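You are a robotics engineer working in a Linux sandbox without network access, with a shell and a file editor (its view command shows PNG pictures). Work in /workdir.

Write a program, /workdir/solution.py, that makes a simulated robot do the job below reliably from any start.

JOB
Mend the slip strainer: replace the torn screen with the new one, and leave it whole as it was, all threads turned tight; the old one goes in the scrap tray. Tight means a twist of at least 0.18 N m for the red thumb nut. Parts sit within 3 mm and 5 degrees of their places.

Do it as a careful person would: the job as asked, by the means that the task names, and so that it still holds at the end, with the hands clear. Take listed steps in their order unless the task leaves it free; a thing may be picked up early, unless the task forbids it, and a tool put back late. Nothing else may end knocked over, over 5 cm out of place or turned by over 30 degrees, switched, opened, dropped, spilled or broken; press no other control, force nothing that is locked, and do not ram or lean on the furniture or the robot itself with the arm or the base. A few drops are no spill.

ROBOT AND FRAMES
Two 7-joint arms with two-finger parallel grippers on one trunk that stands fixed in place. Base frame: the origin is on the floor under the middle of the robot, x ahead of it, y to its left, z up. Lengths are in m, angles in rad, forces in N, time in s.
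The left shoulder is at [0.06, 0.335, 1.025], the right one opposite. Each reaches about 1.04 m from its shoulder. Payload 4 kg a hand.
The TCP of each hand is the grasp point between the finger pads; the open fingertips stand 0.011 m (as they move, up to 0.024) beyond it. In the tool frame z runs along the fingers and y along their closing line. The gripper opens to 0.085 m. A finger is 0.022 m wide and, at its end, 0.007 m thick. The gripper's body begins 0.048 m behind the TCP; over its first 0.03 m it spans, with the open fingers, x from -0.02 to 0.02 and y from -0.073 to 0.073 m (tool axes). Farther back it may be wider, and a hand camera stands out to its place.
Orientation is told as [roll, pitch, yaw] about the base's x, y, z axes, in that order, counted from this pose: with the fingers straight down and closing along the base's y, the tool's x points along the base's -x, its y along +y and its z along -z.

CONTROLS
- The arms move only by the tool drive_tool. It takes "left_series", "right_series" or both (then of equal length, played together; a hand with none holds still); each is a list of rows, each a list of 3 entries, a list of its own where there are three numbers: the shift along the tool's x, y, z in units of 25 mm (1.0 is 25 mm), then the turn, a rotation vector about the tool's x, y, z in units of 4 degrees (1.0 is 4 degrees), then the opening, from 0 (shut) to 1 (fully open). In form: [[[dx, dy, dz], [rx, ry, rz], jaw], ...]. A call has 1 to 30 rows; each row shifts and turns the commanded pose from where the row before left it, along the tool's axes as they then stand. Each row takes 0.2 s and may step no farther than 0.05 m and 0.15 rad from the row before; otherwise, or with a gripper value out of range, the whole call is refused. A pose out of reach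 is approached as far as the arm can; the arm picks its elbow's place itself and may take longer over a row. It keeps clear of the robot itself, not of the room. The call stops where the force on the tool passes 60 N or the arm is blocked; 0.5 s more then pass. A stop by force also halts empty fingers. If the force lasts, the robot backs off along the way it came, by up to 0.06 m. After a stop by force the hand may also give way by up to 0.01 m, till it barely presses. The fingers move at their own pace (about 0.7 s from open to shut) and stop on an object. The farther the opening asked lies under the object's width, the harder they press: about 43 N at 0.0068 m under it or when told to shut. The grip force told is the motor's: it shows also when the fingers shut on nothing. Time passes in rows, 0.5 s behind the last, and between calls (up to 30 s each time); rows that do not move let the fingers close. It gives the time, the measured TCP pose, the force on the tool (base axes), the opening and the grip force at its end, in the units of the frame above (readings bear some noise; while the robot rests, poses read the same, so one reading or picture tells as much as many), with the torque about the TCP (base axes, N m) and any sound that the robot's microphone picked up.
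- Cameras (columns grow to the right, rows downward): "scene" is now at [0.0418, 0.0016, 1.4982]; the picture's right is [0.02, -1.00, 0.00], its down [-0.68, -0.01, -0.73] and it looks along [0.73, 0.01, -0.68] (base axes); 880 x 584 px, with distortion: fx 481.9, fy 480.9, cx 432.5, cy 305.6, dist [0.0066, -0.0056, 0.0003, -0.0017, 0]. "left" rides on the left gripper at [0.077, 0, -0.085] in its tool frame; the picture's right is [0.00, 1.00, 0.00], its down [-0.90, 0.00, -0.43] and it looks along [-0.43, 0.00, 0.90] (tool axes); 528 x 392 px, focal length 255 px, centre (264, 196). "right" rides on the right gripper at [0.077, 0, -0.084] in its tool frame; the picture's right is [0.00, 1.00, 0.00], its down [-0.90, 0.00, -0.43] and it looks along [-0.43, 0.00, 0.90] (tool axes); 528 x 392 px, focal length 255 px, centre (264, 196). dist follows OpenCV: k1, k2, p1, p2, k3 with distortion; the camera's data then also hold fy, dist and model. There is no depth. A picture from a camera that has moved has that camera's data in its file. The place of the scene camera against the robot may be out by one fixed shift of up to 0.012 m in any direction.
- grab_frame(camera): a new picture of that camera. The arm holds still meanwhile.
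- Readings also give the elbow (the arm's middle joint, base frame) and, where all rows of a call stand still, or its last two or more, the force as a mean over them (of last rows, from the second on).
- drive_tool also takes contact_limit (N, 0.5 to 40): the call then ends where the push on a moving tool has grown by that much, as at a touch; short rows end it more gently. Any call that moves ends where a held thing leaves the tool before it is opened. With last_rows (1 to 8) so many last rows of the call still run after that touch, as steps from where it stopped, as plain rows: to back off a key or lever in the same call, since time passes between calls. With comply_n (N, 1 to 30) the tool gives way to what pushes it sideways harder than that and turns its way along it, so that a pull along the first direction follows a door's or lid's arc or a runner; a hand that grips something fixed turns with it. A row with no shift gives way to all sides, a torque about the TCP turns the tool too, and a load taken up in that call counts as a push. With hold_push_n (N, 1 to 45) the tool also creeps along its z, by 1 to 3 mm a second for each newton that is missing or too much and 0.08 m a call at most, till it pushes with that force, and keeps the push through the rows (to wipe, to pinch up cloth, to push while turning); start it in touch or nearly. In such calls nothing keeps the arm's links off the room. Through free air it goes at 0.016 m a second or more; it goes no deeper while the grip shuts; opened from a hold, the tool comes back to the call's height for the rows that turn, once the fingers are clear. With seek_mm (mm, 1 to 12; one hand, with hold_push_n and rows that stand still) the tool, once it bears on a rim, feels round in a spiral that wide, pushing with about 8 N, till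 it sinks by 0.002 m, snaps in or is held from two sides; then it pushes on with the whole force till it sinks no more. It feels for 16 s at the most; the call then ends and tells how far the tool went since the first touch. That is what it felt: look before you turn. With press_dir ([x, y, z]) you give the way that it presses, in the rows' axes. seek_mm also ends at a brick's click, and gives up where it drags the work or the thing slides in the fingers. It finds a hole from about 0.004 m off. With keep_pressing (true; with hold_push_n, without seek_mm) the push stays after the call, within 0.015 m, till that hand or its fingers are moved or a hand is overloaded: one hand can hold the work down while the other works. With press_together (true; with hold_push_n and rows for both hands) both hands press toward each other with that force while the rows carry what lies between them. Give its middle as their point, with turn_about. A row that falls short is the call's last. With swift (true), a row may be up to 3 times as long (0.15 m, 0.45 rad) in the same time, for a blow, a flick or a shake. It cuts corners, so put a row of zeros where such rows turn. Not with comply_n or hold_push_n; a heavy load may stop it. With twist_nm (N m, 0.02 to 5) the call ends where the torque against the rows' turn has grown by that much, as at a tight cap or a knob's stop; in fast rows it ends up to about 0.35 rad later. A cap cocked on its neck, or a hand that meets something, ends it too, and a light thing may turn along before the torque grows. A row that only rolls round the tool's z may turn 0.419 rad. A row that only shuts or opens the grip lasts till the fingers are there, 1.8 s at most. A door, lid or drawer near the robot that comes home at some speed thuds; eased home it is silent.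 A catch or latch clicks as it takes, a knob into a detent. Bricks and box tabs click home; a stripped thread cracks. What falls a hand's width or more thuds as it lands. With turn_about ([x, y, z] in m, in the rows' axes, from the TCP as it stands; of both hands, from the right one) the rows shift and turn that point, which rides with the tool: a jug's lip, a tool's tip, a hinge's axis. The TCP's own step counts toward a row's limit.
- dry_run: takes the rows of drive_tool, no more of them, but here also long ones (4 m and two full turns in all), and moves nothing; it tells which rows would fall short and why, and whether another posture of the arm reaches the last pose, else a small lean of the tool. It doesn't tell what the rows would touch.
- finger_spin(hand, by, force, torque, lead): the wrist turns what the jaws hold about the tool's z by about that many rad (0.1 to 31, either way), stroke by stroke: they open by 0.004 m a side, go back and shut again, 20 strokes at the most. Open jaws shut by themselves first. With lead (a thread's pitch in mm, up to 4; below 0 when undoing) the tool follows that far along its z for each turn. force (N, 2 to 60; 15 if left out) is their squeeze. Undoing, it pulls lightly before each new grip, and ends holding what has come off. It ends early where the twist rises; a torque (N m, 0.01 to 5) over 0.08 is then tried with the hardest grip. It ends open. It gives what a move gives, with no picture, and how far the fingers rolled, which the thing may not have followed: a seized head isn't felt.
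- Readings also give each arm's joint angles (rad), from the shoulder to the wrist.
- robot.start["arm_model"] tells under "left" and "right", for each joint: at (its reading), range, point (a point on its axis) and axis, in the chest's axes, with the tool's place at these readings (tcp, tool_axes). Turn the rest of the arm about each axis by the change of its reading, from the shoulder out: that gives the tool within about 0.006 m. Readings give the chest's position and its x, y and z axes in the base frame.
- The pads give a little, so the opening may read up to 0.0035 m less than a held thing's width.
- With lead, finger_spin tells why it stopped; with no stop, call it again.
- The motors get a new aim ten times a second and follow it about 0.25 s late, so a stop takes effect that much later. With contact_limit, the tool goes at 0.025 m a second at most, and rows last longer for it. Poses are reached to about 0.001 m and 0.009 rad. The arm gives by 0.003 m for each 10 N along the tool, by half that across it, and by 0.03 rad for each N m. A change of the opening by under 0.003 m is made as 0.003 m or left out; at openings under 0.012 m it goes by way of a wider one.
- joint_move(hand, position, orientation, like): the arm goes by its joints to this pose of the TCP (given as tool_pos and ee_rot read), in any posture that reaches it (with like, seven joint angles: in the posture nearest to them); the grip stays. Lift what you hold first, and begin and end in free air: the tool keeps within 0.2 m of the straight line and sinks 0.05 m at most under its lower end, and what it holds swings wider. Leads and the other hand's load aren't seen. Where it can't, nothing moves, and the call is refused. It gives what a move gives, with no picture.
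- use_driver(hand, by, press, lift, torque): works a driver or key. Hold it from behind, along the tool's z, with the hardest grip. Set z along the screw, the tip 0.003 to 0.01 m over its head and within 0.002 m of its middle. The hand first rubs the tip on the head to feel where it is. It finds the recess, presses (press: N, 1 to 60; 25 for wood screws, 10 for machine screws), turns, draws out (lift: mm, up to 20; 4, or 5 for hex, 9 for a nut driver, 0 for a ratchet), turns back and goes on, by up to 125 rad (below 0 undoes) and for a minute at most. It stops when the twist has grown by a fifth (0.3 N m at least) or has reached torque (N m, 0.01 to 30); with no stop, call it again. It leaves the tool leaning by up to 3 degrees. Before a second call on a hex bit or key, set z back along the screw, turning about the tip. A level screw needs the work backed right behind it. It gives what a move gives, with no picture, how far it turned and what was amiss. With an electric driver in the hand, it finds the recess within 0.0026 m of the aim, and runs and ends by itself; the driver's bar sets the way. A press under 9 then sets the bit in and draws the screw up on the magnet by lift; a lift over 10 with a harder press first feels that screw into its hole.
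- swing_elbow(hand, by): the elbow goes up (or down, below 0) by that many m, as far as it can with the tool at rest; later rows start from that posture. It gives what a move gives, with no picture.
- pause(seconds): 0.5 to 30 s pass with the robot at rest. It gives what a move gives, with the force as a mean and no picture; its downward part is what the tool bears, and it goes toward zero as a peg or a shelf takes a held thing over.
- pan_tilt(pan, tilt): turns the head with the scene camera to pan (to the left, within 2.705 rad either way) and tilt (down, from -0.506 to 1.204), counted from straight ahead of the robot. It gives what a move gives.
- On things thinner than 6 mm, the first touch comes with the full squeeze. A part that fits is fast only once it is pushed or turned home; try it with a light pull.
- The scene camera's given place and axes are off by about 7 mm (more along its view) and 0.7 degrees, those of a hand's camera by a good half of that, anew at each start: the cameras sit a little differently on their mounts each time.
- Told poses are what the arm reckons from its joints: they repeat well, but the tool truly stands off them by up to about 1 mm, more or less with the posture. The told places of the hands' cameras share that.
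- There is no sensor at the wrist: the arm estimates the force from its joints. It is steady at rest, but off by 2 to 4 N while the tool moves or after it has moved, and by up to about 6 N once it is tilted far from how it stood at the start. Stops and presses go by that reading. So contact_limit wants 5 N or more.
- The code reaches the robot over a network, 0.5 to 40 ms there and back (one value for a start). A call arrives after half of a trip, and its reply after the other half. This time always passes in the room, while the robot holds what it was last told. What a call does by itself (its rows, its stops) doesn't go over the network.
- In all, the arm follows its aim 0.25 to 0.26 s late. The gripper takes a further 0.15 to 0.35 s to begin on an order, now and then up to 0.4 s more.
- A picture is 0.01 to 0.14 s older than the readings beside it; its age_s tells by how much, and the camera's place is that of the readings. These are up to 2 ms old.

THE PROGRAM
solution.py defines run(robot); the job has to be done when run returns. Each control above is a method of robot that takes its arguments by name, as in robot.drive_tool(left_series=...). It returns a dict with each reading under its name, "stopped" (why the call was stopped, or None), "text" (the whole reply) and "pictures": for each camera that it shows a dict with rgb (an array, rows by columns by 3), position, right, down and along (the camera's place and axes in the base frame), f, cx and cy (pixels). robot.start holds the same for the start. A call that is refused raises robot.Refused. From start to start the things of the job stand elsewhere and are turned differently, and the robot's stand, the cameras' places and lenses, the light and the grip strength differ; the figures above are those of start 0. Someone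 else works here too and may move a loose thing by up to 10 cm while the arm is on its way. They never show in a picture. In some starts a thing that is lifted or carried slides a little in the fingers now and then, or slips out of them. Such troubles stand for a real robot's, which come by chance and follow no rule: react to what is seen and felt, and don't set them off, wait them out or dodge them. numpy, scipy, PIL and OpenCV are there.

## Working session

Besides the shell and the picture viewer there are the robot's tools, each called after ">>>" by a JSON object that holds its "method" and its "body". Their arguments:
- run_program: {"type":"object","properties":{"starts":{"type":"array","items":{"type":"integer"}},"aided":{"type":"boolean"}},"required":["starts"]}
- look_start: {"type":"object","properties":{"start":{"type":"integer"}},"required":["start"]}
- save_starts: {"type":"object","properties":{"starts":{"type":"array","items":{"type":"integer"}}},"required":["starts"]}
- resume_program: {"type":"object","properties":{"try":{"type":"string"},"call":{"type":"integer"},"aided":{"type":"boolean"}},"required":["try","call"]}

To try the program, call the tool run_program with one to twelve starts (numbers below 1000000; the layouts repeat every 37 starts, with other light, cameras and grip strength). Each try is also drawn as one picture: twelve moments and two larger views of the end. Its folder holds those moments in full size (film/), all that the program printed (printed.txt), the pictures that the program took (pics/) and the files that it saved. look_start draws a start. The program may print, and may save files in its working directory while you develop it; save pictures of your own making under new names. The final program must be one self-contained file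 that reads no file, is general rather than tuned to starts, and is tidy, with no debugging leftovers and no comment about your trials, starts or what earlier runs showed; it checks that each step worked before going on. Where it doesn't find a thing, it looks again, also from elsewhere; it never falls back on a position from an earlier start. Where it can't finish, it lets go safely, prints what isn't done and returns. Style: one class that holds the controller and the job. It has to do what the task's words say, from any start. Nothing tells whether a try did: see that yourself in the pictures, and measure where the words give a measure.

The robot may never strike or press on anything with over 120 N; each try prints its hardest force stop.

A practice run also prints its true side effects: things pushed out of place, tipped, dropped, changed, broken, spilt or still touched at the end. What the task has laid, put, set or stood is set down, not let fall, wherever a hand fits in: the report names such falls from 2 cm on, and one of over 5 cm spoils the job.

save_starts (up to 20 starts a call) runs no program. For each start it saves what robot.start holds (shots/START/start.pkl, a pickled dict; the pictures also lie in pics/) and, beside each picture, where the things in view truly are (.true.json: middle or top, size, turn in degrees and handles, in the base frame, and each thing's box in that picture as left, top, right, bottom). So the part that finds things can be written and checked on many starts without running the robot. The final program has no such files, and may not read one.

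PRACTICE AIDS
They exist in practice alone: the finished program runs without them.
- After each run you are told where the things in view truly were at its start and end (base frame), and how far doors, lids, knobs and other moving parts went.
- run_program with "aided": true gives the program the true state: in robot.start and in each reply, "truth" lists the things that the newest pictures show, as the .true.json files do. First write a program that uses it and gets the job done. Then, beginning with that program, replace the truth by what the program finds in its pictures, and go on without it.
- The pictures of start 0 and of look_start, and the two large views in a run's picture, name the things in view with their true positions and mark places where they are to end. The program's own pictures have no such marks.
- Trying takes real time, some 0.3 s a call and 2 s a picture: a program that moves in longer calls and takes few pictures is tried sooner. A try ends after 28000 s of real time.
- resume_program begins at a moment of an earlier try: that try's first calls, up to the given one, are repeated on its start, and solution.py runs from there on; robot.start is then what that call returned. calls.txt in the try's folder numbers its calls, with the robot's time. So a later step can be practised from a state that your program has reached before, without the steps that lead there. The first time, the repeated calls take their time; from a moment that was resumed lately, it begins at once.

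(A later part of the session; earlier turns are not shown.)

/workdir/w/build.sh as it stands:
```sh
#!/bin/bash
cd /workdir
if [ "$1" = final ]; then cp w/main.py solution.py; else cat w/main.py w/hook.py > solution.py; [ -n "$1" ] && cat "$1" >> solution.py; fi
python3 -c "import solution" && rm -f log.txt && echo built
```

```bash
cd /workdir; sed -n 800,1130p w/main.py
```

```text
        for _ in range(5):
            self.use(self.nearer_hand(nut.pose[:3, 3], 0.01))
            goal = self.spinning_pose(nut)
            around = distance(goal, self.tool()) < 0.008
            if around:
                self.opening[self.hand] = nut.opening
                self.move(goal, unwind=True)
            else:
                self.travel(shifted(goal, nut.hover * UP), nut.opening)
            self.sight_on_stud(nut)
            if distance(goal, self.spinning_pose(nut)) < (0.006 if around else 0.02):
                goal = self.spinning_pose(nut)
                self.move(at_height(goal, self.tool()[2, 3]), exact=True)
                self.lower(goal)
                if around:
                    return
        raise InterruptedError(f'the {nut.name} does not stay where it was seen')

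    def sight_on_stud(self, nut):
        """Measures where the stand is and how high the nut stands on its stud."""
        view = self.look()
        self.track_stand([view])
        seat = self.stand.pose @ nut.seat
        found = best_fit([view], [guess(nut, seat @ frame(z * UP, yaw), [0.0007, 0.0007, 0.004, 0, 0, 0.3])
                                  for z in (0.001, 0.006) for yaw in steps(np.pi / 12, np.pi / 12)], (6, 4, 3, 2))
        if not found:
            raise InterruptedError(f'the {nut.name} is not on its stud')
        nut.pose = found.pose

    def spin(self, sense, force, torque):
        """One run of strokes on a nut; returns why it stopped and how far the fingers rolled."""
        reply = self.call('finger_spin', hand=self.hand, by=31 * sense, force=force, torque=torque,
                          lead=THREAD_PITCH_MM * sense)
        self.opening[self.hand] = self.width()
        rolled = reply['text'].partition('fingers rolled:')[2].split()
        return reply['stopped'] or '', abs(float(rolled[0])) if rolled else 0.0

    # Picking and placing

    def has_arrived(self, part, destination):
        if destination == 'table':
            return abs(part.pose[2, 3] - TABLE - part.foot) < 0.003 and lean(part.pose) < 0.1
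        if destination == 'tray':
            return np.abs(apply(np.linalg.inv(self.tray.pose), part.pose[:3, 3])).max() < 0.035
        seat = self.seat(part)
        askew = abs(wrap(2 * (heading(part.pose) - heading(seat)))) / 2 if part is self.bridge else 0
        slack = 0.1 if part in self.nuts else 0.04
        return distance(part.pose, seat) < 0.003 and lean(part.pose) < slack and askew < 0.04

    def pick(self, part, destination):
        """Grasps a part so that it can go on to its destination, else to the table. Returns which of the two."""
        for _ in range(5):
            plan = self.plan(part, destination) or self.plan(part, 'table') or self.plan_righting(part)
            if not plan:
                raise InterruptedError(f'no hand can take the {part.name} where it lies')
            self.use(plan.hand)
            if self.close_in(part, plan.grasp):
                self.grip(0.0)
                self.take_over(part, np.linalg.inv(self.tool()) @ part.pose)
                return plan.destination
        raise InterruptedError(f'the {part.name} does not stay where it was seen')

    def grips(self, part):
        return part.width[0] < self.width() < part.width[1]

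    def take_over(self, part, hold):
        """Makes the part the hand's load, provided that the fingers have shut on it."""
        if not self.grips(part):
            self.release(part)
            raise InterruptedError(f'the fingers missed the {part.name}')
        if part in self.mounted:
            self.mounted.remove(part)
        self.load, self.hold, self.tried = part, hold, []

    def release(self, part):
        self.load = None
        self.grip(part.opening)
        self.move(backed(self.tool(), part.hover), pace=0.01)

    def close_in(self, part, grasp):
        """Comes down to the grasp in stages, looking at each. False if the part turns out to lie elsewhere."""
        planned = part.pose
        self.tried.append(planned @ grasp)
        self.travel(backed(planned @ grasp, part.hover + 0.06), part.opening)
        for height in (part.hover, 0.0, None):
            before = part.pose
            if not self.track(part, self.look()):
                raise InterruptedError(f'the {part.name} is not where it was')
            if distance(part.pose, planned) > 0.02 or turn(part.pose, planned) > 0.45:
                return False
            if height is None:
                return distance(part.pose, before) < 0.004
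            self.lower(backed(part.pose @ grasp, part.hover))
            if not height:
                self.lower(part.pose @ grasp)

    def place(self, part, destination):
        """Carries the held part to its destination, or to the table if it can't go there as it is held,
        sets it down by touch and looks where it has ended up. Returns where it went."""
        self.move(shifted(self.tool(), min(part.entry + 0.005, part.lift) * UP), pace=0.006)
        self.watch_load()
        for attempt in range(6):
            goal = self.choose_goal(part, destination) if attempt < 3 else None
            if goal is None:
                destination, goal = 'table', self.choose_goal(part, 'table')
            if goal is None:
                self.hand_over(part)
            elif self.set_down(part, destination, goal):
                break
        else:
            raise RuntimeError(f'the {part.name} cannot be set down')
        self.release(part)
        view = self.look()
        if destination == 'seat':
            self.track_stand([view])
        if not self.track(part, view):
            raise InterruptedError(f'the {part.name} is not where it was set down')
        return destination

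    def hand_over(self, part):
        """Rights a part that is held the wrong way up: the other hand takes it by its top, above the table."""
        giver, side = self.hand, SIDES[self.hand]
        taker = next(hand for hand in SIDES if hand != giver)
        self.travel(hand_pose(MEETING, middle_yaw(giver, MEETING)))
        self.watch_load()
        first = np.linalg.inv(self.hold)
        grasp = second_grasp(part, first)[1]
        slant = np.arccos(np.clip(first[:3, 2] @ grasp[:3, 2], -1, 1)) / 2
        if slant < 0.65:
            raise RuntimeError(f'the {part.name} can neither be set down nor handed over')
        inward = [[0, k * np.sin(slant), -np.cos(slant)] for k in (-side, side)]
        shown = frame(MEETING)
        shown[:3, :3] = Rotation.align_vectors(inward + [UP], [first[:3, 2], grasp[:3, 2], first[:3, 0]],
                                               [1, 1, 0.05])[0].as_matrix()
        self.swing(shown @ first)
        self.watch_load()
        self.hand, self.load, keeper = taker, None, giver
        try:
            self.grip(part.opening)
            self.swing(backed(part.pose @ grasp, 0.12, part.pose[:3, 2]))
            for gap in (part.hover, 0.0):
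                self.lower(backed(part.pose @ grasp, gap, part.pose[:3, 2]))
            self.grip(0.0)
            if self.grips(part):
                self.hand, self.hold, keeper = giver, np.linalg.inv(self.tool()) @ part.pose, taker
        finally:
            try:
                self.grip(part.opening)
                self.move(self.tool() @ frame(-0.1 * UP), pace=0.01)
                self.swing(waiting_pose(self.hand))
            finally:
                self.hand, self.load = keeper, part
            self.swing(hand_pose(MEETING, middle_yaw(keeper, MEETING)))
        self.watch_load()

    def set_down(self, part, destination, goal):
        """Lowers the held part onto the goal. False, with the part lifted again, if it doesn't get there."""
        base = {'seat': self.stand, 'tray': self.tray, 'table': Record(pose=np.eye(4))}[destination]
        relative = np.linalg.inv(base.pose) @ goal
        entry = part.entry if destination == 'seat' else 0.012

        def aim(height):
            return shifted(base.pose @ relative, height * UP) @ np.linalg.inv(self.hold)

        self.travel(aim(max(entry, 0.025)))
        views = []
        for _ in range(4):
            before = aim(entry)
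            views.append(self.watch_load())
            if destination == 'seat':
                self.track_stand(views)
            elif destination == 'tray':
                self.track(self.tray, views[-1])
            if distance(before, aim(entry)) > 0.02 or turn(before, aim(entry)) > 0.15:
                return False
            if distance(self.tool(), aim(entry)) < (0.001 if destination == 'seat' else 0.004):
                break
            self.move(at_height(aim(entry), max(self.tool()[2, 3], aim(entry)[2, 3])), pace=0.01)
            self.lower(aim(entry), strict=False)
        self.move(aim(entry), exact=True)
        self.move(aim(-0.008), pace=0.0015, contact_limit=6)
        self.watch_load()
        for felt_for in (False, True):
            if (self.tool() @ self.hold)[2, 3] < goal[2, 3] + (0.0028 if destination == 'seat' else 0.01):
                return True
            if destination == 'seat' and not felt_for:
                self.drive([self.row()] * 3, hold_push_n=8, seek_mm=3, press_dir=(-self.tool()[2, :3]).tolist())
                self.watch_load()
        self.move(shifted(self.tool(), entry * UP), pace=0.006)
        self.watch_load()
        return False

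    # Planning

    def seat(self, part):
        """Where the part is let go on the stand; a nut then still has its thread to run down."""
        return shifted(self.stand.pose @ part.seat, NUT_LEAD_IN * UP * (part in self.nuts))

    def goals(self, part, destination):
        """The poses in which the part may be set down, each with a cost."""
        if destination == 'table':
            return self.free_spots(part)
        if part is self.bridge:
            return [(0.0, self.seat(part)), (6.0, self.seat(part) @ frame(yaw=np.pi))]
        middle = self.seat(part) if destination == 'seat' else shifted(self.tray.pose, (TRAY_FLOOR + part.foot) * UP)
        return [(0.0, middle @ frame(yaw=angle)) for angle in np.arange(24) * np.pi / 12]

    def free_spots(self, part):
        """Bare places on the table with room around them, a short clear way from the part and from its seat,
        well inside the table's edge and out of the later steps' way."""
        taken = [(other, other.pose) for other in self.parts if other is not part]
        if part in self.nuts and self.torn in self.mounted and (later := self.plan(self.bridge, 'table')):
            taken.append((self.bridge, later.goal))
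        free = self.bare_table().astype(np.uint8)
        inside = cv2.distanceTransform(footprint(CELLS[free > 0]), cv2.DIST_L2, 5) * CELL
        for other, pose in taken:
            free[widened(footprint(apply(pose, np.vstack(other.solids))), 0.005) > 0] = 0
        room = cv2.distanceTransform(free, cv2.DIST_L2, 5) * CELL
        places = CELLS[::2, ::2][room[::2, ::2] > 0.015]
        home, size = self.seat(part)[:3, 3], np.abs(body_points(part)[:, :2]).max()
        hands = [self.nearer_hand(home)] if part in self.nuts else SIDES
        reach = np.min([np.linalg.norm(places - shoulder(hand)[:2], axis=1) for hand in hands], axis=0)
        base = 30 * np.maximum(reach - 0.66, 0) + 300 * np.maximum(0.13 + size / 4 - inside[cell_of(places)], 0) ** 2
        pitfalls = widened(self.strangers(), 0.02 + size / 2) | footprint(apply(self.stand.pose, circle(0.06, 0)))
        for end in (home[:2], part.pose[:2, 3]):
            way = end + np.linspace(0, 1, 12)[:, None, None] * (places - end)
            base += 8 * np.linalg.norm(places - end, axis=1) + 4 * pitfalls[cell_of(way)].mean(axis=0)
        if part is not self.new and self.new not in self.mounted:
            base += 30 * np.maximum(0.15 - np.linalg.norm(places - self.new.pose[:2, 3], axis=1), 0)
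        spots = []
        for yaw in np.arange(24) * np.pi / 12:
            edge = apply(frame(yaw=yaw), body_points(part))[:, :2]
            gap = room[cell_of(places[:, None] + edge)].min(axis=1)
            cost = base + 80 * np.maximum(0.05 - gap, 0) + 1500 * np.maximum(0.018 - gap, 0)
            for _ in range(min(20, len(places))):
                best = np.argmin(cost)
                spots.append((cost[best], frame([*places[best], TABLE + part.foot], yaw)))
                cost[np.linalg.norm(places - places[best], axis=1) < 0.04] = np.inf
        return sorted(spots, key=lambda spot: spot[0])

    def ways_to_take(self, part):
        """The cost, hand and grasp of each way to take the part as it lies, cheapest first.
        Those that were tried in vain cost more."""
        terrain, points = self.terrain(part), gripper_points(part.opening)
        ways = []
        for cost, grasp in grasps(part, part.pose[2, :3]):
            tool = part.pose @ grasp
            cost += sum(4 for earlier in self.tried if distance(tool, earlier) < 0.01 and turn(tool, earlier) < 0.2)
            ways += [(cost + self.strain(hand, tool, part.lift, terrain, points) + 0.5 * (hand != self.hand), hand, grasp)
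                     for hand in SIDES]
        return sorted((way for way in ways if way[0] < HOPELESS), key=lambda way: way[0])

    def plan(self, part, destination):
        """The cheapest hand, grasp and goal for taking the part from where it lies to the destination, or None."""
        goals, terrain, points = self.goals(part, destination), self.terrain(part), gripper_points(part.opening)
        best, least = None, HOPELESS
        for cost, hand, grasp in self.ways_to_take(part):
            for extra, goal in goals if lean(grasp @ FINGERS_DOWN) < STEEPEST_HAND else ():
                if cost + extra < least:
                    total = cost + extra + self.strain(hand, goal @ grasp, part.lift, terrain, points)
                    if total < least:
                        best, least = Record(hand=hand, grasp=grasp, goal=goal, destination=destination), total
        return best

    def plan_righting(self, part):
        """The cheapest hand and grasp for a fallen part, or None. One that is far from upright needs both hands."""
        ways = [(cost + (second_grasp(part, grasp)[0] if lean(grasp @ FINGERS_DOWN) > EASY_TILT + SELF_RIGHTING else 3),
                 Record(hand=hand, grasp=grasp, destination='table')) for cost, hand, grasp in self.ways_to_take(part)[:12]]
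        return min(ways, key=lambda way: way[0], default=(0, None))[1]

    def nearer_hand(self, place, loyalty=0.0):
        """The hand whose shoulder is nearer to the place; the working hand keeps the job if within loyalty."""
        return min(SIDES, key=lambda hand: np.linalg.norm(place - shoulder(hand)) - loyalty * (hand == self.hand))

    def choose_goal(self, part, destination):
        """The best pose in which to set the part down as it is held now, or None.
        On the table it may lean as far as it still falls upright."""
        terrain, points, grasp = self.terrain(part), gripper_points(part.opening), np.linalg.inv(self.hold)
        goals, excess = self.goals(part, destination), lean(grasp @ FINGERS_DOWN) - EASY_TILT
        if destination == 'table' and 0 < excess < SELF_RIGHTING + 0.05:
            axis = np.cross(UP, grasp[:3, 2])
            leaning = nudged(np.eye(4), np.r_[0, 0, 0, axis * excess / np.linalg.norm(axis)])
            goals = [(extra, shifted(goal @ leaning, -clearance(part, goal @ leaning) * UP)) for extra, goal in goals]
        cost, goal = min(((extra + self.strain(self.hand, goal @ grasp, part.lift, terrain, points)
                           + 1.2 * turn(goal, part.pose), goal) for extra, goal in goals),
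                         key=lambda choice: choice[0], default=(HOPELESS, None))
        return goal if cost < HOPELESS else None

    @staticmethod
    def strain(hand, tool, lift, terrain, points):
        """What speaks against a hand pose: reach, wrist travel, lean and nearness to other things."""
        offset = wrist_offset(hand, tool)
        stretch = max(np.linalg.norm(offset), np.linalg.norm(offset + lift * UP))
        wind = abs(wrap(heading(tool @ FINGERS_DOWN) - middle_yaw(hand, tool[:3, 3])))
        tilt = lean(tool @ FINGERS_DOWN)
        if stretch > FULL_REACH or wind > 2.5 or tilt > STEEPEST_HAND or not 0.25 < wrist_bend(hand, tool) < 1.95:
            return HOPELESS
        placed = apply(tool, points)
        if placed[:, 2].min() < TABLE - 0.003:
            return HOPELESS
        close, near = (np.clip(layer[cell_of(placed)] - placed[:, 2], 0, 0.03) for layer in terrain)
        return (100 * max(stretch - EASY_REACH, 0) + 0.3 * wind ** 2 + 3 * tilt ** 2 + 2 * tilt
                + min(1000 * close.max(), 8) + 18 * close.sum() / (close.sum() + 0.7) + 60 * near.max())

    # The map of the table

    def chart(self, view):
        """Enters what a view shows of bare table, and how high things can be where it shows none."""
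        table = cv2.medianBlur(view.maps['table'], 5) * view.clear
        table = cv2.erode(table, np.ones((3, 3), np.uint8))
        for height in np.arange(0, TALLEST_STRANGER, 0.01):
            free = sample(table, project(view, np.dstack([CELLS, np.full(CELLS.shape[:2], TABLE + height)]))) > 0.5
            self.ceiling[free] = np.minimum(self.ceiling[free], height)

    def bare_table(self):
        """The one connected area that was seen to be table."""
        bare = (self.ceiling == 0).astype(np.uint8)
        for operation in (cv2.MORPH_CLOSE, cv2.MORPH_OPEN):
            bare = cv2.morphologyEx(bare, operation, np.ones((3, 3), np.uint8))
        patches = cv2.connectedComponents(bare, connectivity=4)[1]
        return patches == 1 + np.argmax(np.bincount(patches.ravel(), minlength=2)[1:])

    def strangers(self):
        """Where things stand on the table that are no part of the job."""
        bare = self.bare_table()
        strange = cv2.erode(footprint(CELLS[bare]), np.ones((5, 5), np.uint8)) & (self.ceiling > 0) & ~bare
        return cv2.morphologyEx(strange, cv2.MORPH_OPEN, np.ones((2, 2), np.uint8))

    def terrain(self, without):
        """The height of everything but one part over each cell, with a narrow and with a wide margin."""
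        if not self.bare_table().any():
```

```bash
cd /workdir; sed -n 1130,1441p w/main.py; cat w/hook.py; cat w/drops.py
```

```text
        if not self.bare_table().any():
            return [np.full(self.ceiling.shape, TABLE + 0.16)] * 2
        heights = TABLE + self.strangers() * np.maximum(self.ceiling, LOWEST_STRANGER)
        for part in self.parts:
            if part is not without and part.pose is not None:
                for corners in (apply(part.pose, solid) for solid in part.solids):
                    heights = np.maximum(heights, footprint(corners) * np.float32(corners[:, 2].max()))
        return widened(heights, 0.005), widened(heights, 0.02)

    # Seeing

    def look(self, camera=None):
        camera = camera or self.hand
        picture = self.call('grab_frame', camera=camera)['pictures'][camera]
        fingers = [apply(self.tool(), solid) for solid in finger_solids(self.width())] if camera in SIDES else ()
        return masked(make_view(picture, self.mounts[camera]), fingers)

    def calibrate(self, hand, strainer):
        """Views the strainer from several sides and solves for its pose and the hand camera's mount together."""
        self.use(hand)
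        views = []
        for wind, height, pitch in ((1.5, 0.22, 0.0), (-0.3, 0.25, 0.35), (-1.2, 0.21, 0.0), (-2.4, 0.22, -0.25)):
            place = self.stand.pose[:3, 3] + height * UP
            self.move(within_reach(hand, hand_pose(place, middle_yaw(hand, place) + SIDES[hand] * wind, pitch), 0.715),
                      unwind=True)
            views.append(self.look())
        sightings = [found for view in views if (found := self.search([view], strainer, self.stand.pose, (0.14, 0.14)))]
        if not sightings:
            raise RuntimeError(f'the {hand} hand does not see the strainer')
        whole = guess(strainer, max(sightings, key=lambda found: found.merit).pose, [0.02, 0.02, 0, 0, 0, 0.1])
        self.mounts[hand] = fit(views, [whole], (16, 12, 8, 6, 4), MOUNT_SIGMA[hand])
        pieces = [guess(part, whole.pose @ (np.eye(4) if part is self.stand else part.seat), [0.002, 0.002, 0, 0, 0, 0.02])
                  for part in (self.stand, self.torn, self.bridge)]
        self.mounts[hand] = self.mounts[hand] @ fit(views, pieces, (5, 4, 3, 2, 2), MOUNT_SIGMA[hand])
        if not (pieces[0].good and pieces[1].good):
            raise RuntimeError(f'the views of the {hand} hand do not agree')
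        self.move_stand(pieces[0].pose)
        return views

    def align(self, overview):
        """Corrects the scene camera so that it sees the strainer where the hands saw it."""
        strainer = assembly(self.stand, self.mounted)
        found = self.search([overview], strainer, self.stand.pose, (0.06, 0.06))
        if found:
            before = overview.pose
            overview.pose = shifted(before, (self.stand.pose - found.pose)[:3, 3])
            fit([overview], [guess(strainer, self.stand.pose, [0] * 6)], (3, 2, 2), MOUNT_SIGMA['scene'])
            self.mounts['scene'] = np.linalg.inv(before) @ overview.pose

    def search(self, views, part, around, extent):
        """The best fit of the part, standing at the height of that pose within the extent around it, or None."""
        views = self.without_twin(views, part)
        step = np.clip(4 * distance(views[-1].pose, around) / views[-1].focal[0], 0.003, 0.007)
        shifts = np.stack(np.meshgrid(steps(extent[0], step), steps(extent[1], step), [0.0]), -1).reshape(-1, 3)
        yaws = steps(part.symmetry / 2, np.pi / 12 if part in self.nuts else np.pi / 36)[:-1] if part.symmetry else [0]
        poses = scan(views[-1], part, [frame(around[:3, 3], heading(around) + yaw) for yaw in yaws], shifts, step)
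        return best_fit(views, [guess(part, pose, [0.01, 0.01, 0, 0, 0, 0.15]) for pose in poses], (10, 6, 4, 3, 2, 2))

    def standing(self, part, place, yaw=0.0):
        """The part's pose when it stands upright at that place, on the table or on the tray's floor."""
        in_tray = part is not self.tray and np.abs(apply(np.linalg.inv(self.tray.pose), [*place, TABLE])).max() < 0.08
        return frame([*place, TABLE + TRAY_FLOOR * in_tray + part.foot], yaw)

    def without_twin(self, views, part):
        """The views with the other nut blanked out, where a nut is sought."""
        twins = [apply(nut.pose, nut.solids[0]) for nut in self.nuts if part in self.nuts and nut is not part]
        return [masked(view, twins) for view in views]

    def move_stand(self, pose):
        """Takes over a new pose of the stand for it and for what is mounted on it."""
        for part in self.mounted:
            part.pose = pose @ (part.seat if part.pose is None else np.linalg.inv(self.stand.pose) @ part.pose)
        self.stand.pose = pose

    def track_stand(self, views):
        """Refines the stand's pose, and seeks it further off if these views speak against it."""
        found = guess(self.stand, self.stand.pose, [0.002, 0.002, 0, 0, 0, 0.01])
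        fit(views, [found], (6, 4, 3, 2, 2))
        if found.agreement < 0.85:
            other = self.search(views[-1:], self.stand, self.stand.pose, (0.13, 0.13))
            if other and other.merit > 1.3 * found.merit:
                found = other
        if found.good:
            self.move_stand(twin_nearest(found.pose, self.stand.pose, np.pi))
        return found.good

    def track(self, part, view):
        """Finds the part in a view, at or near where it was. Returns whether it is there."""
        if part is self.stand or part in self.mounted:
            seen = self.track_stand([view])
            if part is self.stand:
                return seen
        level = self.standing(part, part.pose[:2, 3], heading(part.pose))
        if distance(part.pose, level) < 0.004 and lean(part.pose) < 0.1:
            rivals = [best_fit([view], [guess(part, level, [0.005, 0.005, 0, 0, 0, 0.1])], (8, 5, 3, 2, 2)),
                      self.search([view], part, level, (0.13, 0.13))]
        else:
            poses = [part.pose]
            if part.seat is not None and distance(part.pose, self.seat(part)) < 0.05:
                poses.append(twin_nearest(self.seat(part), part.pose, 0.0 if part in self.nuts else part.symmetry))
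            sigma = [0.003, 0.003, 0.003, 0.03, 0.03, 0.1]
            rivals = [best_fit([view], [guess(part, pose, sigma) for pose in poses], (8, 5, 3, 2, 2))]
        found = likeliest(rivals)
        if found:
            self.note(part, twin_nearest(found.pose, part.pose, part.symmetry))
        return found is not None

    def note(self, part, pose):
        """Takes over a part's measured pose. What was measured near the table, with nothing else about, lies on it."""
        gap = clearance(part, pose)
        alone = self.terrain(part)[0][cell_of(apply(pose, body_points(part)))].max() < TABLE + 0.001
        part.pose = shifted(pose, -gap * UP * (gap < (0.01 if alone else 0.003)))
        if part in self.mounted and distance(part.pose, self.seat(part)) > 0.02:
            self.mounted.remove(part)
            part.tight = False

    def view_of(self, place, gap, wind=0.0, pitch=0.35):
        """The nearer hand's view of a place from that gap, the hand turned by wind from its outward pose."""
        self.use(self.nearer_hand(place, 0.08))
        aimed = hand_pose(place, azimuth(self.hand, place) + np.pi + wind, pitch)
        self.travel(within_reach(self.hand, aimed @ frame([0.33 * gap - 0.077, 0, 0.085 - 0.94 * gap]), 0.715),
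                    FULL_OPENING)
        return self.look()

    def look_at(self, part):
        """Tracks a part in a hand's view from above. Returns whether it is there."""
        return self.track(part, self.view_of(part.pose[:3, 3], 0.25))

    def examine(self, part, place, gap, extent):
        """Views a place from three sides and fits the part within the extent around it, whichever way up it lies.
        Returns whether it is there."""
        views = [self.view_of(place, gap, *slant) for slant in ((1.4, -0.1), (-1.4, -0.1), (0.0, 0.35))]
        self.track_stand(views)
        found = self.recognise(views, part, place, extent)
        if found:
            self.note(part, found.pose)
        return found is not None

    def recognise(self, views, part, place, extent):
        """The best fit of a part that stands or lies within the extent around the place, or None."""
        def fitted(poses):
            guesses = [guess(part, pose, [0.005] * 3 + [0.15] * 3) for pose in poses]
            best_fit(views, guesses, (8, 6, 4, 3, 2, 2))
            return sorted(guesses, key=lambda item: -item.merit)

        views = self.without_twin(views, part)
        known = [part.pose] if part.pose is not None and np.linalg.norm(part.pose[:3, 3] - place) < 0.01 else []
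        fallen = fitted(known + tumble(views, part, place, extent)) if part.marks else []
        if part in self.nuts:
            turns = [frame(yaw=np.pi / 8)] + [frame(0.0054 * UP, yaw, roll=np.pi) for yaw in (0, np.pi / 8)]
            fallen += fitted([item.pose @ other for item in fallen[:3] for other in turns])
        rivals = [(item.merit, item) for item in fallen if item.good and clearance(part, item.pose) > -0.003]
        if upright := self.search(views, part, self.standing(part, place[:2]), (extent, extent)):
            rivals.append((1.15 * upright.merit, upright))
        return max(rivals, key=lambda rival: rival[0], default=(0, None))[1]

    def find(self, part):
        """Looks for a part around where it was last, then all over the table, and then at it from close by."""
        places = [(x, y) for y in (0.05, -0.2, 0.3, -0.42) for x in (0.6, 0.8)]
        if part.pose is not None:
            places = [part.pose[:2, 3]] + sorted(places, key=lambda place: np.linalg.norm(place - part.pose[:2, 3]))
        for place in places:
            if self.examine(part, np.array([*place, TABLE + 0.04]), 0.34, 0.17):
                if self.examine(part, part.pose[:3, 3], 0.18 + np.abs(body_points(part)).max(), 0.03):
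                    return
        raise RuntimeError(f'the {part.name} is nowhere to be seen')

    def watch_load(self):
        """Measures how the held part lies in the fingers now, and returns the view."""
        part, tool = self.load, self.tool()
        view = self.look()
        sigma = [0.005, 0.001, 0.005, 0.03, 0.15, 0.3 if part in self.nuts else 0.05]
        expected = tool @ self.hold
        pads = tool @ frame([0, 0, 0.012])
        swings = [pads @ frame(pitch=angle) @ np.linalg.inv(pads) @ expected for angle in steps(0.8, 0.08)]
        slides = np.stack(np.meshgrid(steps(0.015, 0.003), [0.0], steps(0.015, 0.003)), -1).reshape(-1, 3)
        poses = [expected] + scan(view, part, swings, slides @ tool[:3, :3].T, 0.002)
        found = likeliest(best_fit([view], [guess(part, pose, sigma, tool[:3, :3]) for pose in rivals], spans)
                          for rivals, spans in (([expected], (3, 2, 2)), (poses, (14, 10, 7, 5, 3, 2, 2))))
        if found:
            self.hold = np.linalg.inv(tool) @ twin_nearest(found.pose, expected, part.symmetry)
        part.pose = tool @ self.hold
        return view

    # Moving

    def call(self, control, **arguments):
        reply = getattr(self.robot, control)(**arguments)
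        self.state.update(reply)
        return reply

    def tool(self):
        roll, pitch, yaw = self.state[f'{self.hand}_ee_rot']
        return frame(self.state[f'{self.hand}_tool_pos'], yaw, pitch, roll) @ FINGERS_DOWN

    def width(self):
        return max(self.state[f'{self.hand}_grip_width'], 0.0)

    def winding(self):
        return self.state[f'{self.hand}_joint angles'][6]

    def row(self, step=np.eye(4)):
        """A row for drive_tool that makes this step in the tool's frame, at the opening last asked for."""
        return [(step[:3, 3] / 0.025).tolist(), (Rotation.from_matrix(step[:3, :3]).as_rotvec(degrees=True) / 4).tolist(),
                min(self.opening[self.hand] / FULL_OPENING, 1.0)]

    def use(self, hand):
        """Makes this the working hand; the other one waits out of the way."""
        if self.hand not in (None, hand):
            self.park()
        self.hand = hand

    def park(self):
        self.travel(waiting_pose(self.hand))

    def drive(self, rows, **options):
        """Plays the rows and returns why they stopped early, if they did. Notices the loss of a held part."""
        stop = None
        for first in range(0, len(rows), 30):
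            stop = self.call('drive_tool', **{f'{self.hand}_series': rows[first:first + 30]}, **options)['stopped']
            if self.load and self.width() < self.load.width[0]:
                part, self.load = self.load, None
                part.pose = self.tool() @ self.hold
                raise InterruptedError(f'the {part.name} slipped out of the fingers')
            if stop:
                break
        return stop

    def grip(self, opening):
        self.opening[self.hand] = opening
        self.drive([self.row()] * 5)

    def path(self, start, goal, pace, unwind):
        """Poses along the straight way to the goal. With unwind, the wrist goes round the way its range allows."""
        hand = self.hand
        first = hand_angles(start, middle_yaw(hand, start[:3, 3]) - SIDES[hand] * self.winding())
        last = hand_angles(goal, middle_yaw(hand, goal[:3, 3]) if unwind else first[0])
        count = int(np.ceil(max(distance(start, goal) / pace, np.linalg.norm(last - first) / min(5 * pace, 0.13), 1)))
        return [within_reach(hand, hand_pose(start[:3, 3] + (goal - start)[:3, 3] * k, *(first + (last - first) * k)))
                for k in np.arange(1, count + 1) / count]

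    def move(self, goal, pace=0.025, unwind=False, exact=False, **options):
        """Moves straight to the goal, by pace a row. With options it returns the stop; else it makes sure to arrive."""
        goal = within_reach(self.hand, goal)
        for attempt in range(4):
            poses = [self.tool()] + self.path(self.tool(), goal, pace, unwind and not attempt)
            rows = [self.row(np.linalg.inv(before) @ after) for before, after in pairwise(poses)]
            if options:
                return self.drive(rows, **options)
            stop = self.drive(rows + [self.row()] * 2)
            if stop and 'left the tool' not in stop:
                raise InterruptedError(f'the {self.hand} hand was stopped on its way')
            miss, twist = distance(self.tool(), goal), turn(self.tool(), goal)
            if (miss < 0.0007 and twist < 0.006) or (miss < 0.004 and twist < 0.03 and (attempt or not exact)):
                return None
        raise InterruptedError(f'the {self.hand} hand does not reach its goal')

    def lower(self, goal, strict=True):
        """Goes down to the goal gently. At a touch it stops and, if strict, backs off and gives the attempt up."""
        start = self.tool()
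        if distance(start, goal) > 0.002 and self.move(goal, pace=0.005, contact_limit=8):
            if distance(self.tool(), goal) > 0.003:
                if not strict:
                    return
                self.move(start, pace=0.01)
                raise InterruptedError(f'the {self.hand} hand met something on its way down')
        self.move(goal, exact=True)

    def wind_to(self, angle):
        """Rolls the hand about its own axis until the last joint stands at that angle."""
        roll = SIDES[self.hand] * (angle - self.winding())
        count = int(abs(roll) / 0.15) + 1
        self.drive([self.row(frame(yaw=roll / count))] * count + [self.row()] * 2)

    def swing(self, goal):
        """Goes to a pose in free air that is tilted very differently; the last joint is centred while the hand tilts."""
        self.wind_to(0.0)
        tilted = within_reach(self.hand, goal @ frame(yaw=heading(np.linalg.inv(goal) @ self.tool())), EASY_REACH)
        self.move(tilted)
        self.wind_to(wrap(self.winding() + SIDES[self.hand] * heading(np.linalg.inv(tilted) @ goal)))

    def travel(self, goal, opening=None):
        """Goes to the goal, or as near above it as is safe, in level legs that clear everything. A load is kept low."""
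        heights, gripper = self.terrain(self.load)[1], gripper_points(max(opening or 0, self.width()))

        def safe_height(pose):
            placed = apply(pose, np.vstack([gripper, apply(self.hold, body_points(self.load))]) if self.load else gripper)
            return pose[2, 3] + (heights[cell_of(placed)] - placed[:, 2]).max() + 0.015

        def climb(pose, level):
            if self.load and level < self.tool()[2, 3] - 0.01:
                self.watch_load()
            level = max(level, safe_height(pose))
            if abs(level - self.tool()[2, 3]) > 0.003:
                self.move(at_height(pose, level), pace=0.015)

        way = [self.tool()] + self.path(self.tool(), goal, 0.02, True)
        needs = np.array([safe_height(pose) for pose in way])
        needs[[0, -1]] = np.maximum(needs[[0, -1]], [way[0][2, 3], goal[2, 3]])
        crest, cuts = np.flatnonzero(needs > needs.max() - 0.06), [0, len(way) - 1]
        if self.load:
            for k, end in ((max(crest[0] - 1, 0), way[0]), (min(crest[-1] + 1, cuts[1]), goal)):
                cuts += [k] if np.linalg.norm((way[k] - end)[:2, 3]) > 0.05 else []
        for first, last in pairwise(sorted(cuts)):
            climb(self.tool(), needs[first:last + 1].max())
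            self.opening[self.hand] = opening or self.opening[self.hand]
            self.move(at_height(way[last], self.tool()[2, 3]), unwind=True)
        climb(goal, goal[2, 3])


def run(robot):
    StrainerRepair(robot).run()


# ---------------------------------------------------------------- development logging
import pickle, time, traceback
_LOG = open('log.txt', 'w'); _PICS = []
np.set_printoptions(suppress=True, precision=4, linewidth=200)
_S = Record(n=0, depth=0, truth=None, job=None, cpu=0.0)


def _log(*a):
    print('  ' * _S.depth + ' '.join(str(x) for x in a), file=_LOG, flush=True)


def _p(pose):
    if pose is None:
        return 'None'
    return '[%.4f %.4f %.4f y%.0f l%.1f]' % (*pose[:3, 3], np.degrees(heading(pose)), np.degrees(lean(pose)))


def _err(part):
    if not _S.truth or part.pose is None:
        return ''
    name = {'first thumb nut': 'red thumb', 'second thumb nut': 'red thumb', 'scrap tray': 'mend scrap'}.get(part.name, part.name)
    off = {'brush bridge': -0.015, 'strainer stand': 0.071, 'scrap tray': 0.004}.get(part.name, 0)
    mine = apply(part.pose, [0, 0, off])
    ts = [t for t in _S.truth if t['name'].startswith(name)]
    if not ts:
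        return 'err ?'
    t = min(ts, key=lambda t: np.linalg.norm(np.array(t.get('centre', t.get('top'))) - mine))
    s = part.symmetry or 1e-9
    return 'ERR %s yaw %.1f tilt %s' % (np.round((mine - t.get('centre', t.get('top'))) * 1000, 1).tolist(),
                                        np.degrees((heading(part.pose) - np.radians(t['yaw']) + s / 2) % s - s / 2), t.get('tilt'))


def _call(self, control, **kw):
    _S.n += 1
    if control == 'drive_tool' and self.load and _S.fuse is not None and 'contact_limit' not in kw:
        rows = kw[self.hand + '_series']
        if _S.fuse < len(rows):
            k = _S.fuse
            jaw = (self.width() + 0.012) / FULL_OPENING
            rows = [[r[0], r[1], jaw if i >= k else r[2]] for i, r in enumerate(rows[:min(k + 5, 22)])]
            rows += [[[0, 0, 0], [0, 0, 0], jaw]] * 3 + [self.row()] * 5
            kw[self.hand + '_series'] = rows
            _S.fuse = None
            _log('DROP', self.load.name)
        else:
            _S.fuse -= len(rows)
    try:
        r = getattr(self.robot, control)(**kw)
    except Exception as e:
        _log('#%d' % _S.n, control, 'REFUSED', e)
        raise
    self.state.update(r)
    if control == 'grab_frame':
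        cam = kw['camera']
        t = r.get('truth')
        _S.truth = t['things'] if isinstance(t, dict) else t
        pic = dict(r['pictures'][cam])
        pic['rgb'] = cv2.imencode('.jpg', pic['rgb'], [1, 93])[1]
        _PICS.append(dict(n=_S.n, cam=cam, pic=pic, truth=_S.truth, hand=self.hand, mount=self.mounts[cam].copy(), hold=self.hold,
                          load=self.load and self.load.name, poses={p.name: p.pose for p in self.parts}, after={},
                          state={k: v for k, v in self.state.items() if k.startswith(('left_', 'right_', 'time'))}))
        _log('#%d look %s (pic %d)' % (_S.n, cam, len(_PICS) - 1))
    else:
        h = self.hand
        rows = kw.get(h + '_series', ())
        opts = {k: v for k, v in kw.items() if not k.endswith('series') and k not in ('hand', 'press_dir')}
        extra = [l for l in r['text'].split('\n') if l.startswith(('heard', 'fingers rolled', 'strokes', 'note', 'went', 'row', 'fell'))]
        _log('#%d %s %s%s %s t %.0f' % (_S.n, control[:6], h[0], len(rows) or '', opts or '', r['time_s']), np.array(r[h + '_tool_pos']),
             np.round(r[h + '_ee_rot'], 2), 'F', np.round(r[h + '_ft_force'], 0), 'w %.4f' % r[h + '_grip_width'],
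             'j7 %.2f' % r[h + '_joint angles'][6], r['stopped'] or '', '; '.join(extra))
    return r


StrainerRepair.call = _call


def _wrap(name, after=None, quiet=False):
    inner = getattr(StrainerRepair, name)

    def outer(self, *a, **k):
        if not quiet:
            _log('>', name, *[x.name if hasattr(x, 'name') else x for x in a if isinstance(x, str) or hasattr(x, 'name')])
            _S.depth += 1
        t = time.process_time()
        try:
            r = inner(self, *a, **k)
        except BaseException as e:
            _log('!!', name, type(e).__name__, e)
            raise
        finally:
            _S.depth -= not quiet
        if after:
            _log('=', name, after(self, r, *a), '(%.1fs)' % (time.process_time() - t))
            if _PICS:
                _PICS[-1]['after'] = {p.name: p.pose for p in self.parts}
        return r
    setattr(StrainerRepair, name, outer)


for _n in ('advance', 'pick', 'place', 'find', 'inspect', 'withdraw', 'park', 'look_at', 'hand_over'):
    if hasattr(StrainerRepair, _n):
        _wrap(_n)
_wrap('survey', lambda s, r: ' | '.join('%s %s %s' % (p.name, _p(p.pose), _err(p)) for p in (s.stand, s.new, s.tray)))
_wrap('close_in', lambda s, r, *a: r)
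_wrap('set_down', lambda s, r, *a: r)
_wrap('tighten', lambda s, r, *a: r)
_wrap('run_down', lambda s, r, *a: r)
_wrap('straddle', lambda s, r, p, *a: '%s %s %s' % (r, _p(p.pose), _err(p)))
_wrap('calibrate', lambda s, r, h, *a: '%s %s mount %s' % (_p(s.stand.pose), _err(s.stand), s.mounts[h][:3, 3]))
_wrap('track', lambda s, r, p, *a: '%s %s %s %s' % (p.name, r, _p(p.pose), _err(p)), True)
_wrap('track_stand', lambda s, r, *a: '%s %s %s' % (r, _p(s.stand.pose), _err(s.stand)), True)
_wrap('watch_load', lambda s, r, *a: '%s %s hold %s' % (_p(s.load.pose), _err(s.load), s.hold[:3, 3]), True)
_wrap('plan', lambda s, r, p, d: '%s %s %s' % (p.name, d, r and '%s lean %.2f %s' % (r.hand, lean(r.grasp @ FINGERS_DOWN), _p(r.goal))), True)
_wrap('choose_goal', lambda s, r, p, d, *a: '%s %s' % (d, _p(r)), True)
_wrap('plan_righting', lambda s, r, p: r and '%s lean %.2f' % (r.hand, lean(r.grasp @ FINGERS_DOWN)), True)
_wrap('examine', lambda s, r, p, *a: '%s %s %s %s' % (p.name, r, _p(p.pose), _err(p)))
_inner_rec = StrainerRepair.recognise


def _rec(self, views, part, place, extent):
    _PICS[-1]['examine'] = dict(part=part.name, place=place, extent=extent, count=len(views))
    return _inner_rec(self, views, part, place, extent)


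StrainerRepair.recognise = _rec
DROPS = None
_S.fuse, _S.rng, _S.armed = None, None, False
_inner_place, _DROPPED = StrainerRepair.place, set()


def _place(self, part, destination):
    key = part.name, self.new in self.mounted
    if DROPS and key not in _DROPPED and _S.rng.random() < DROPS.get(part.name.split()[-1], 0):
        _S.fuse = int(_S.rng.integers(6, 40))
    _DROPPED.add(key)
    try:
        return _inner_place(self, part, destination)
    finally:
        _S.fuse = None


StrainerRepair.place = _place
_best_fit = best_fit


def best_fit(views, guesses, spans):
    r = _best_fit(views, guesses, spans)
    if guesses:
        b = max(guesses, key=lambda g: g.merit)
        _log('. fit', b.part.name, 'n%d seen %.2f agr %.2f' % (len(guesses), b.seen, b.agreement), '' if r else 'NONE')
    return r


def run(robot):
    job = StrainerRepair(robot)
    _S.rng = np.random.default_rng(int(robot.start['pictures']['scene']['rgb'].sum()) % 100000)
    try:
        (globals().get('experiment') or StrainerRepair.run)(job)
    except BaseException:
        _log(traceback.format_exc())
        print(traceback.format_exc()[-600:])
    finally:
        pickle.dump(_PICS, open('log.pkl', 'wb'))
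        pickle.dump(dict(ceiling=job.ceiling), open('map.pkl', 'wb'))
        print('calls', _S.n, 'time %.0f' % job.state['time_s'], 'cpu %.0f' % time.process_time())
DROPS = {'nut': 1.0, 'bridge': 1.0, 'screen': 1.0}
```

```bash
cd /workdir && w/build.sh
```

```text
built
```

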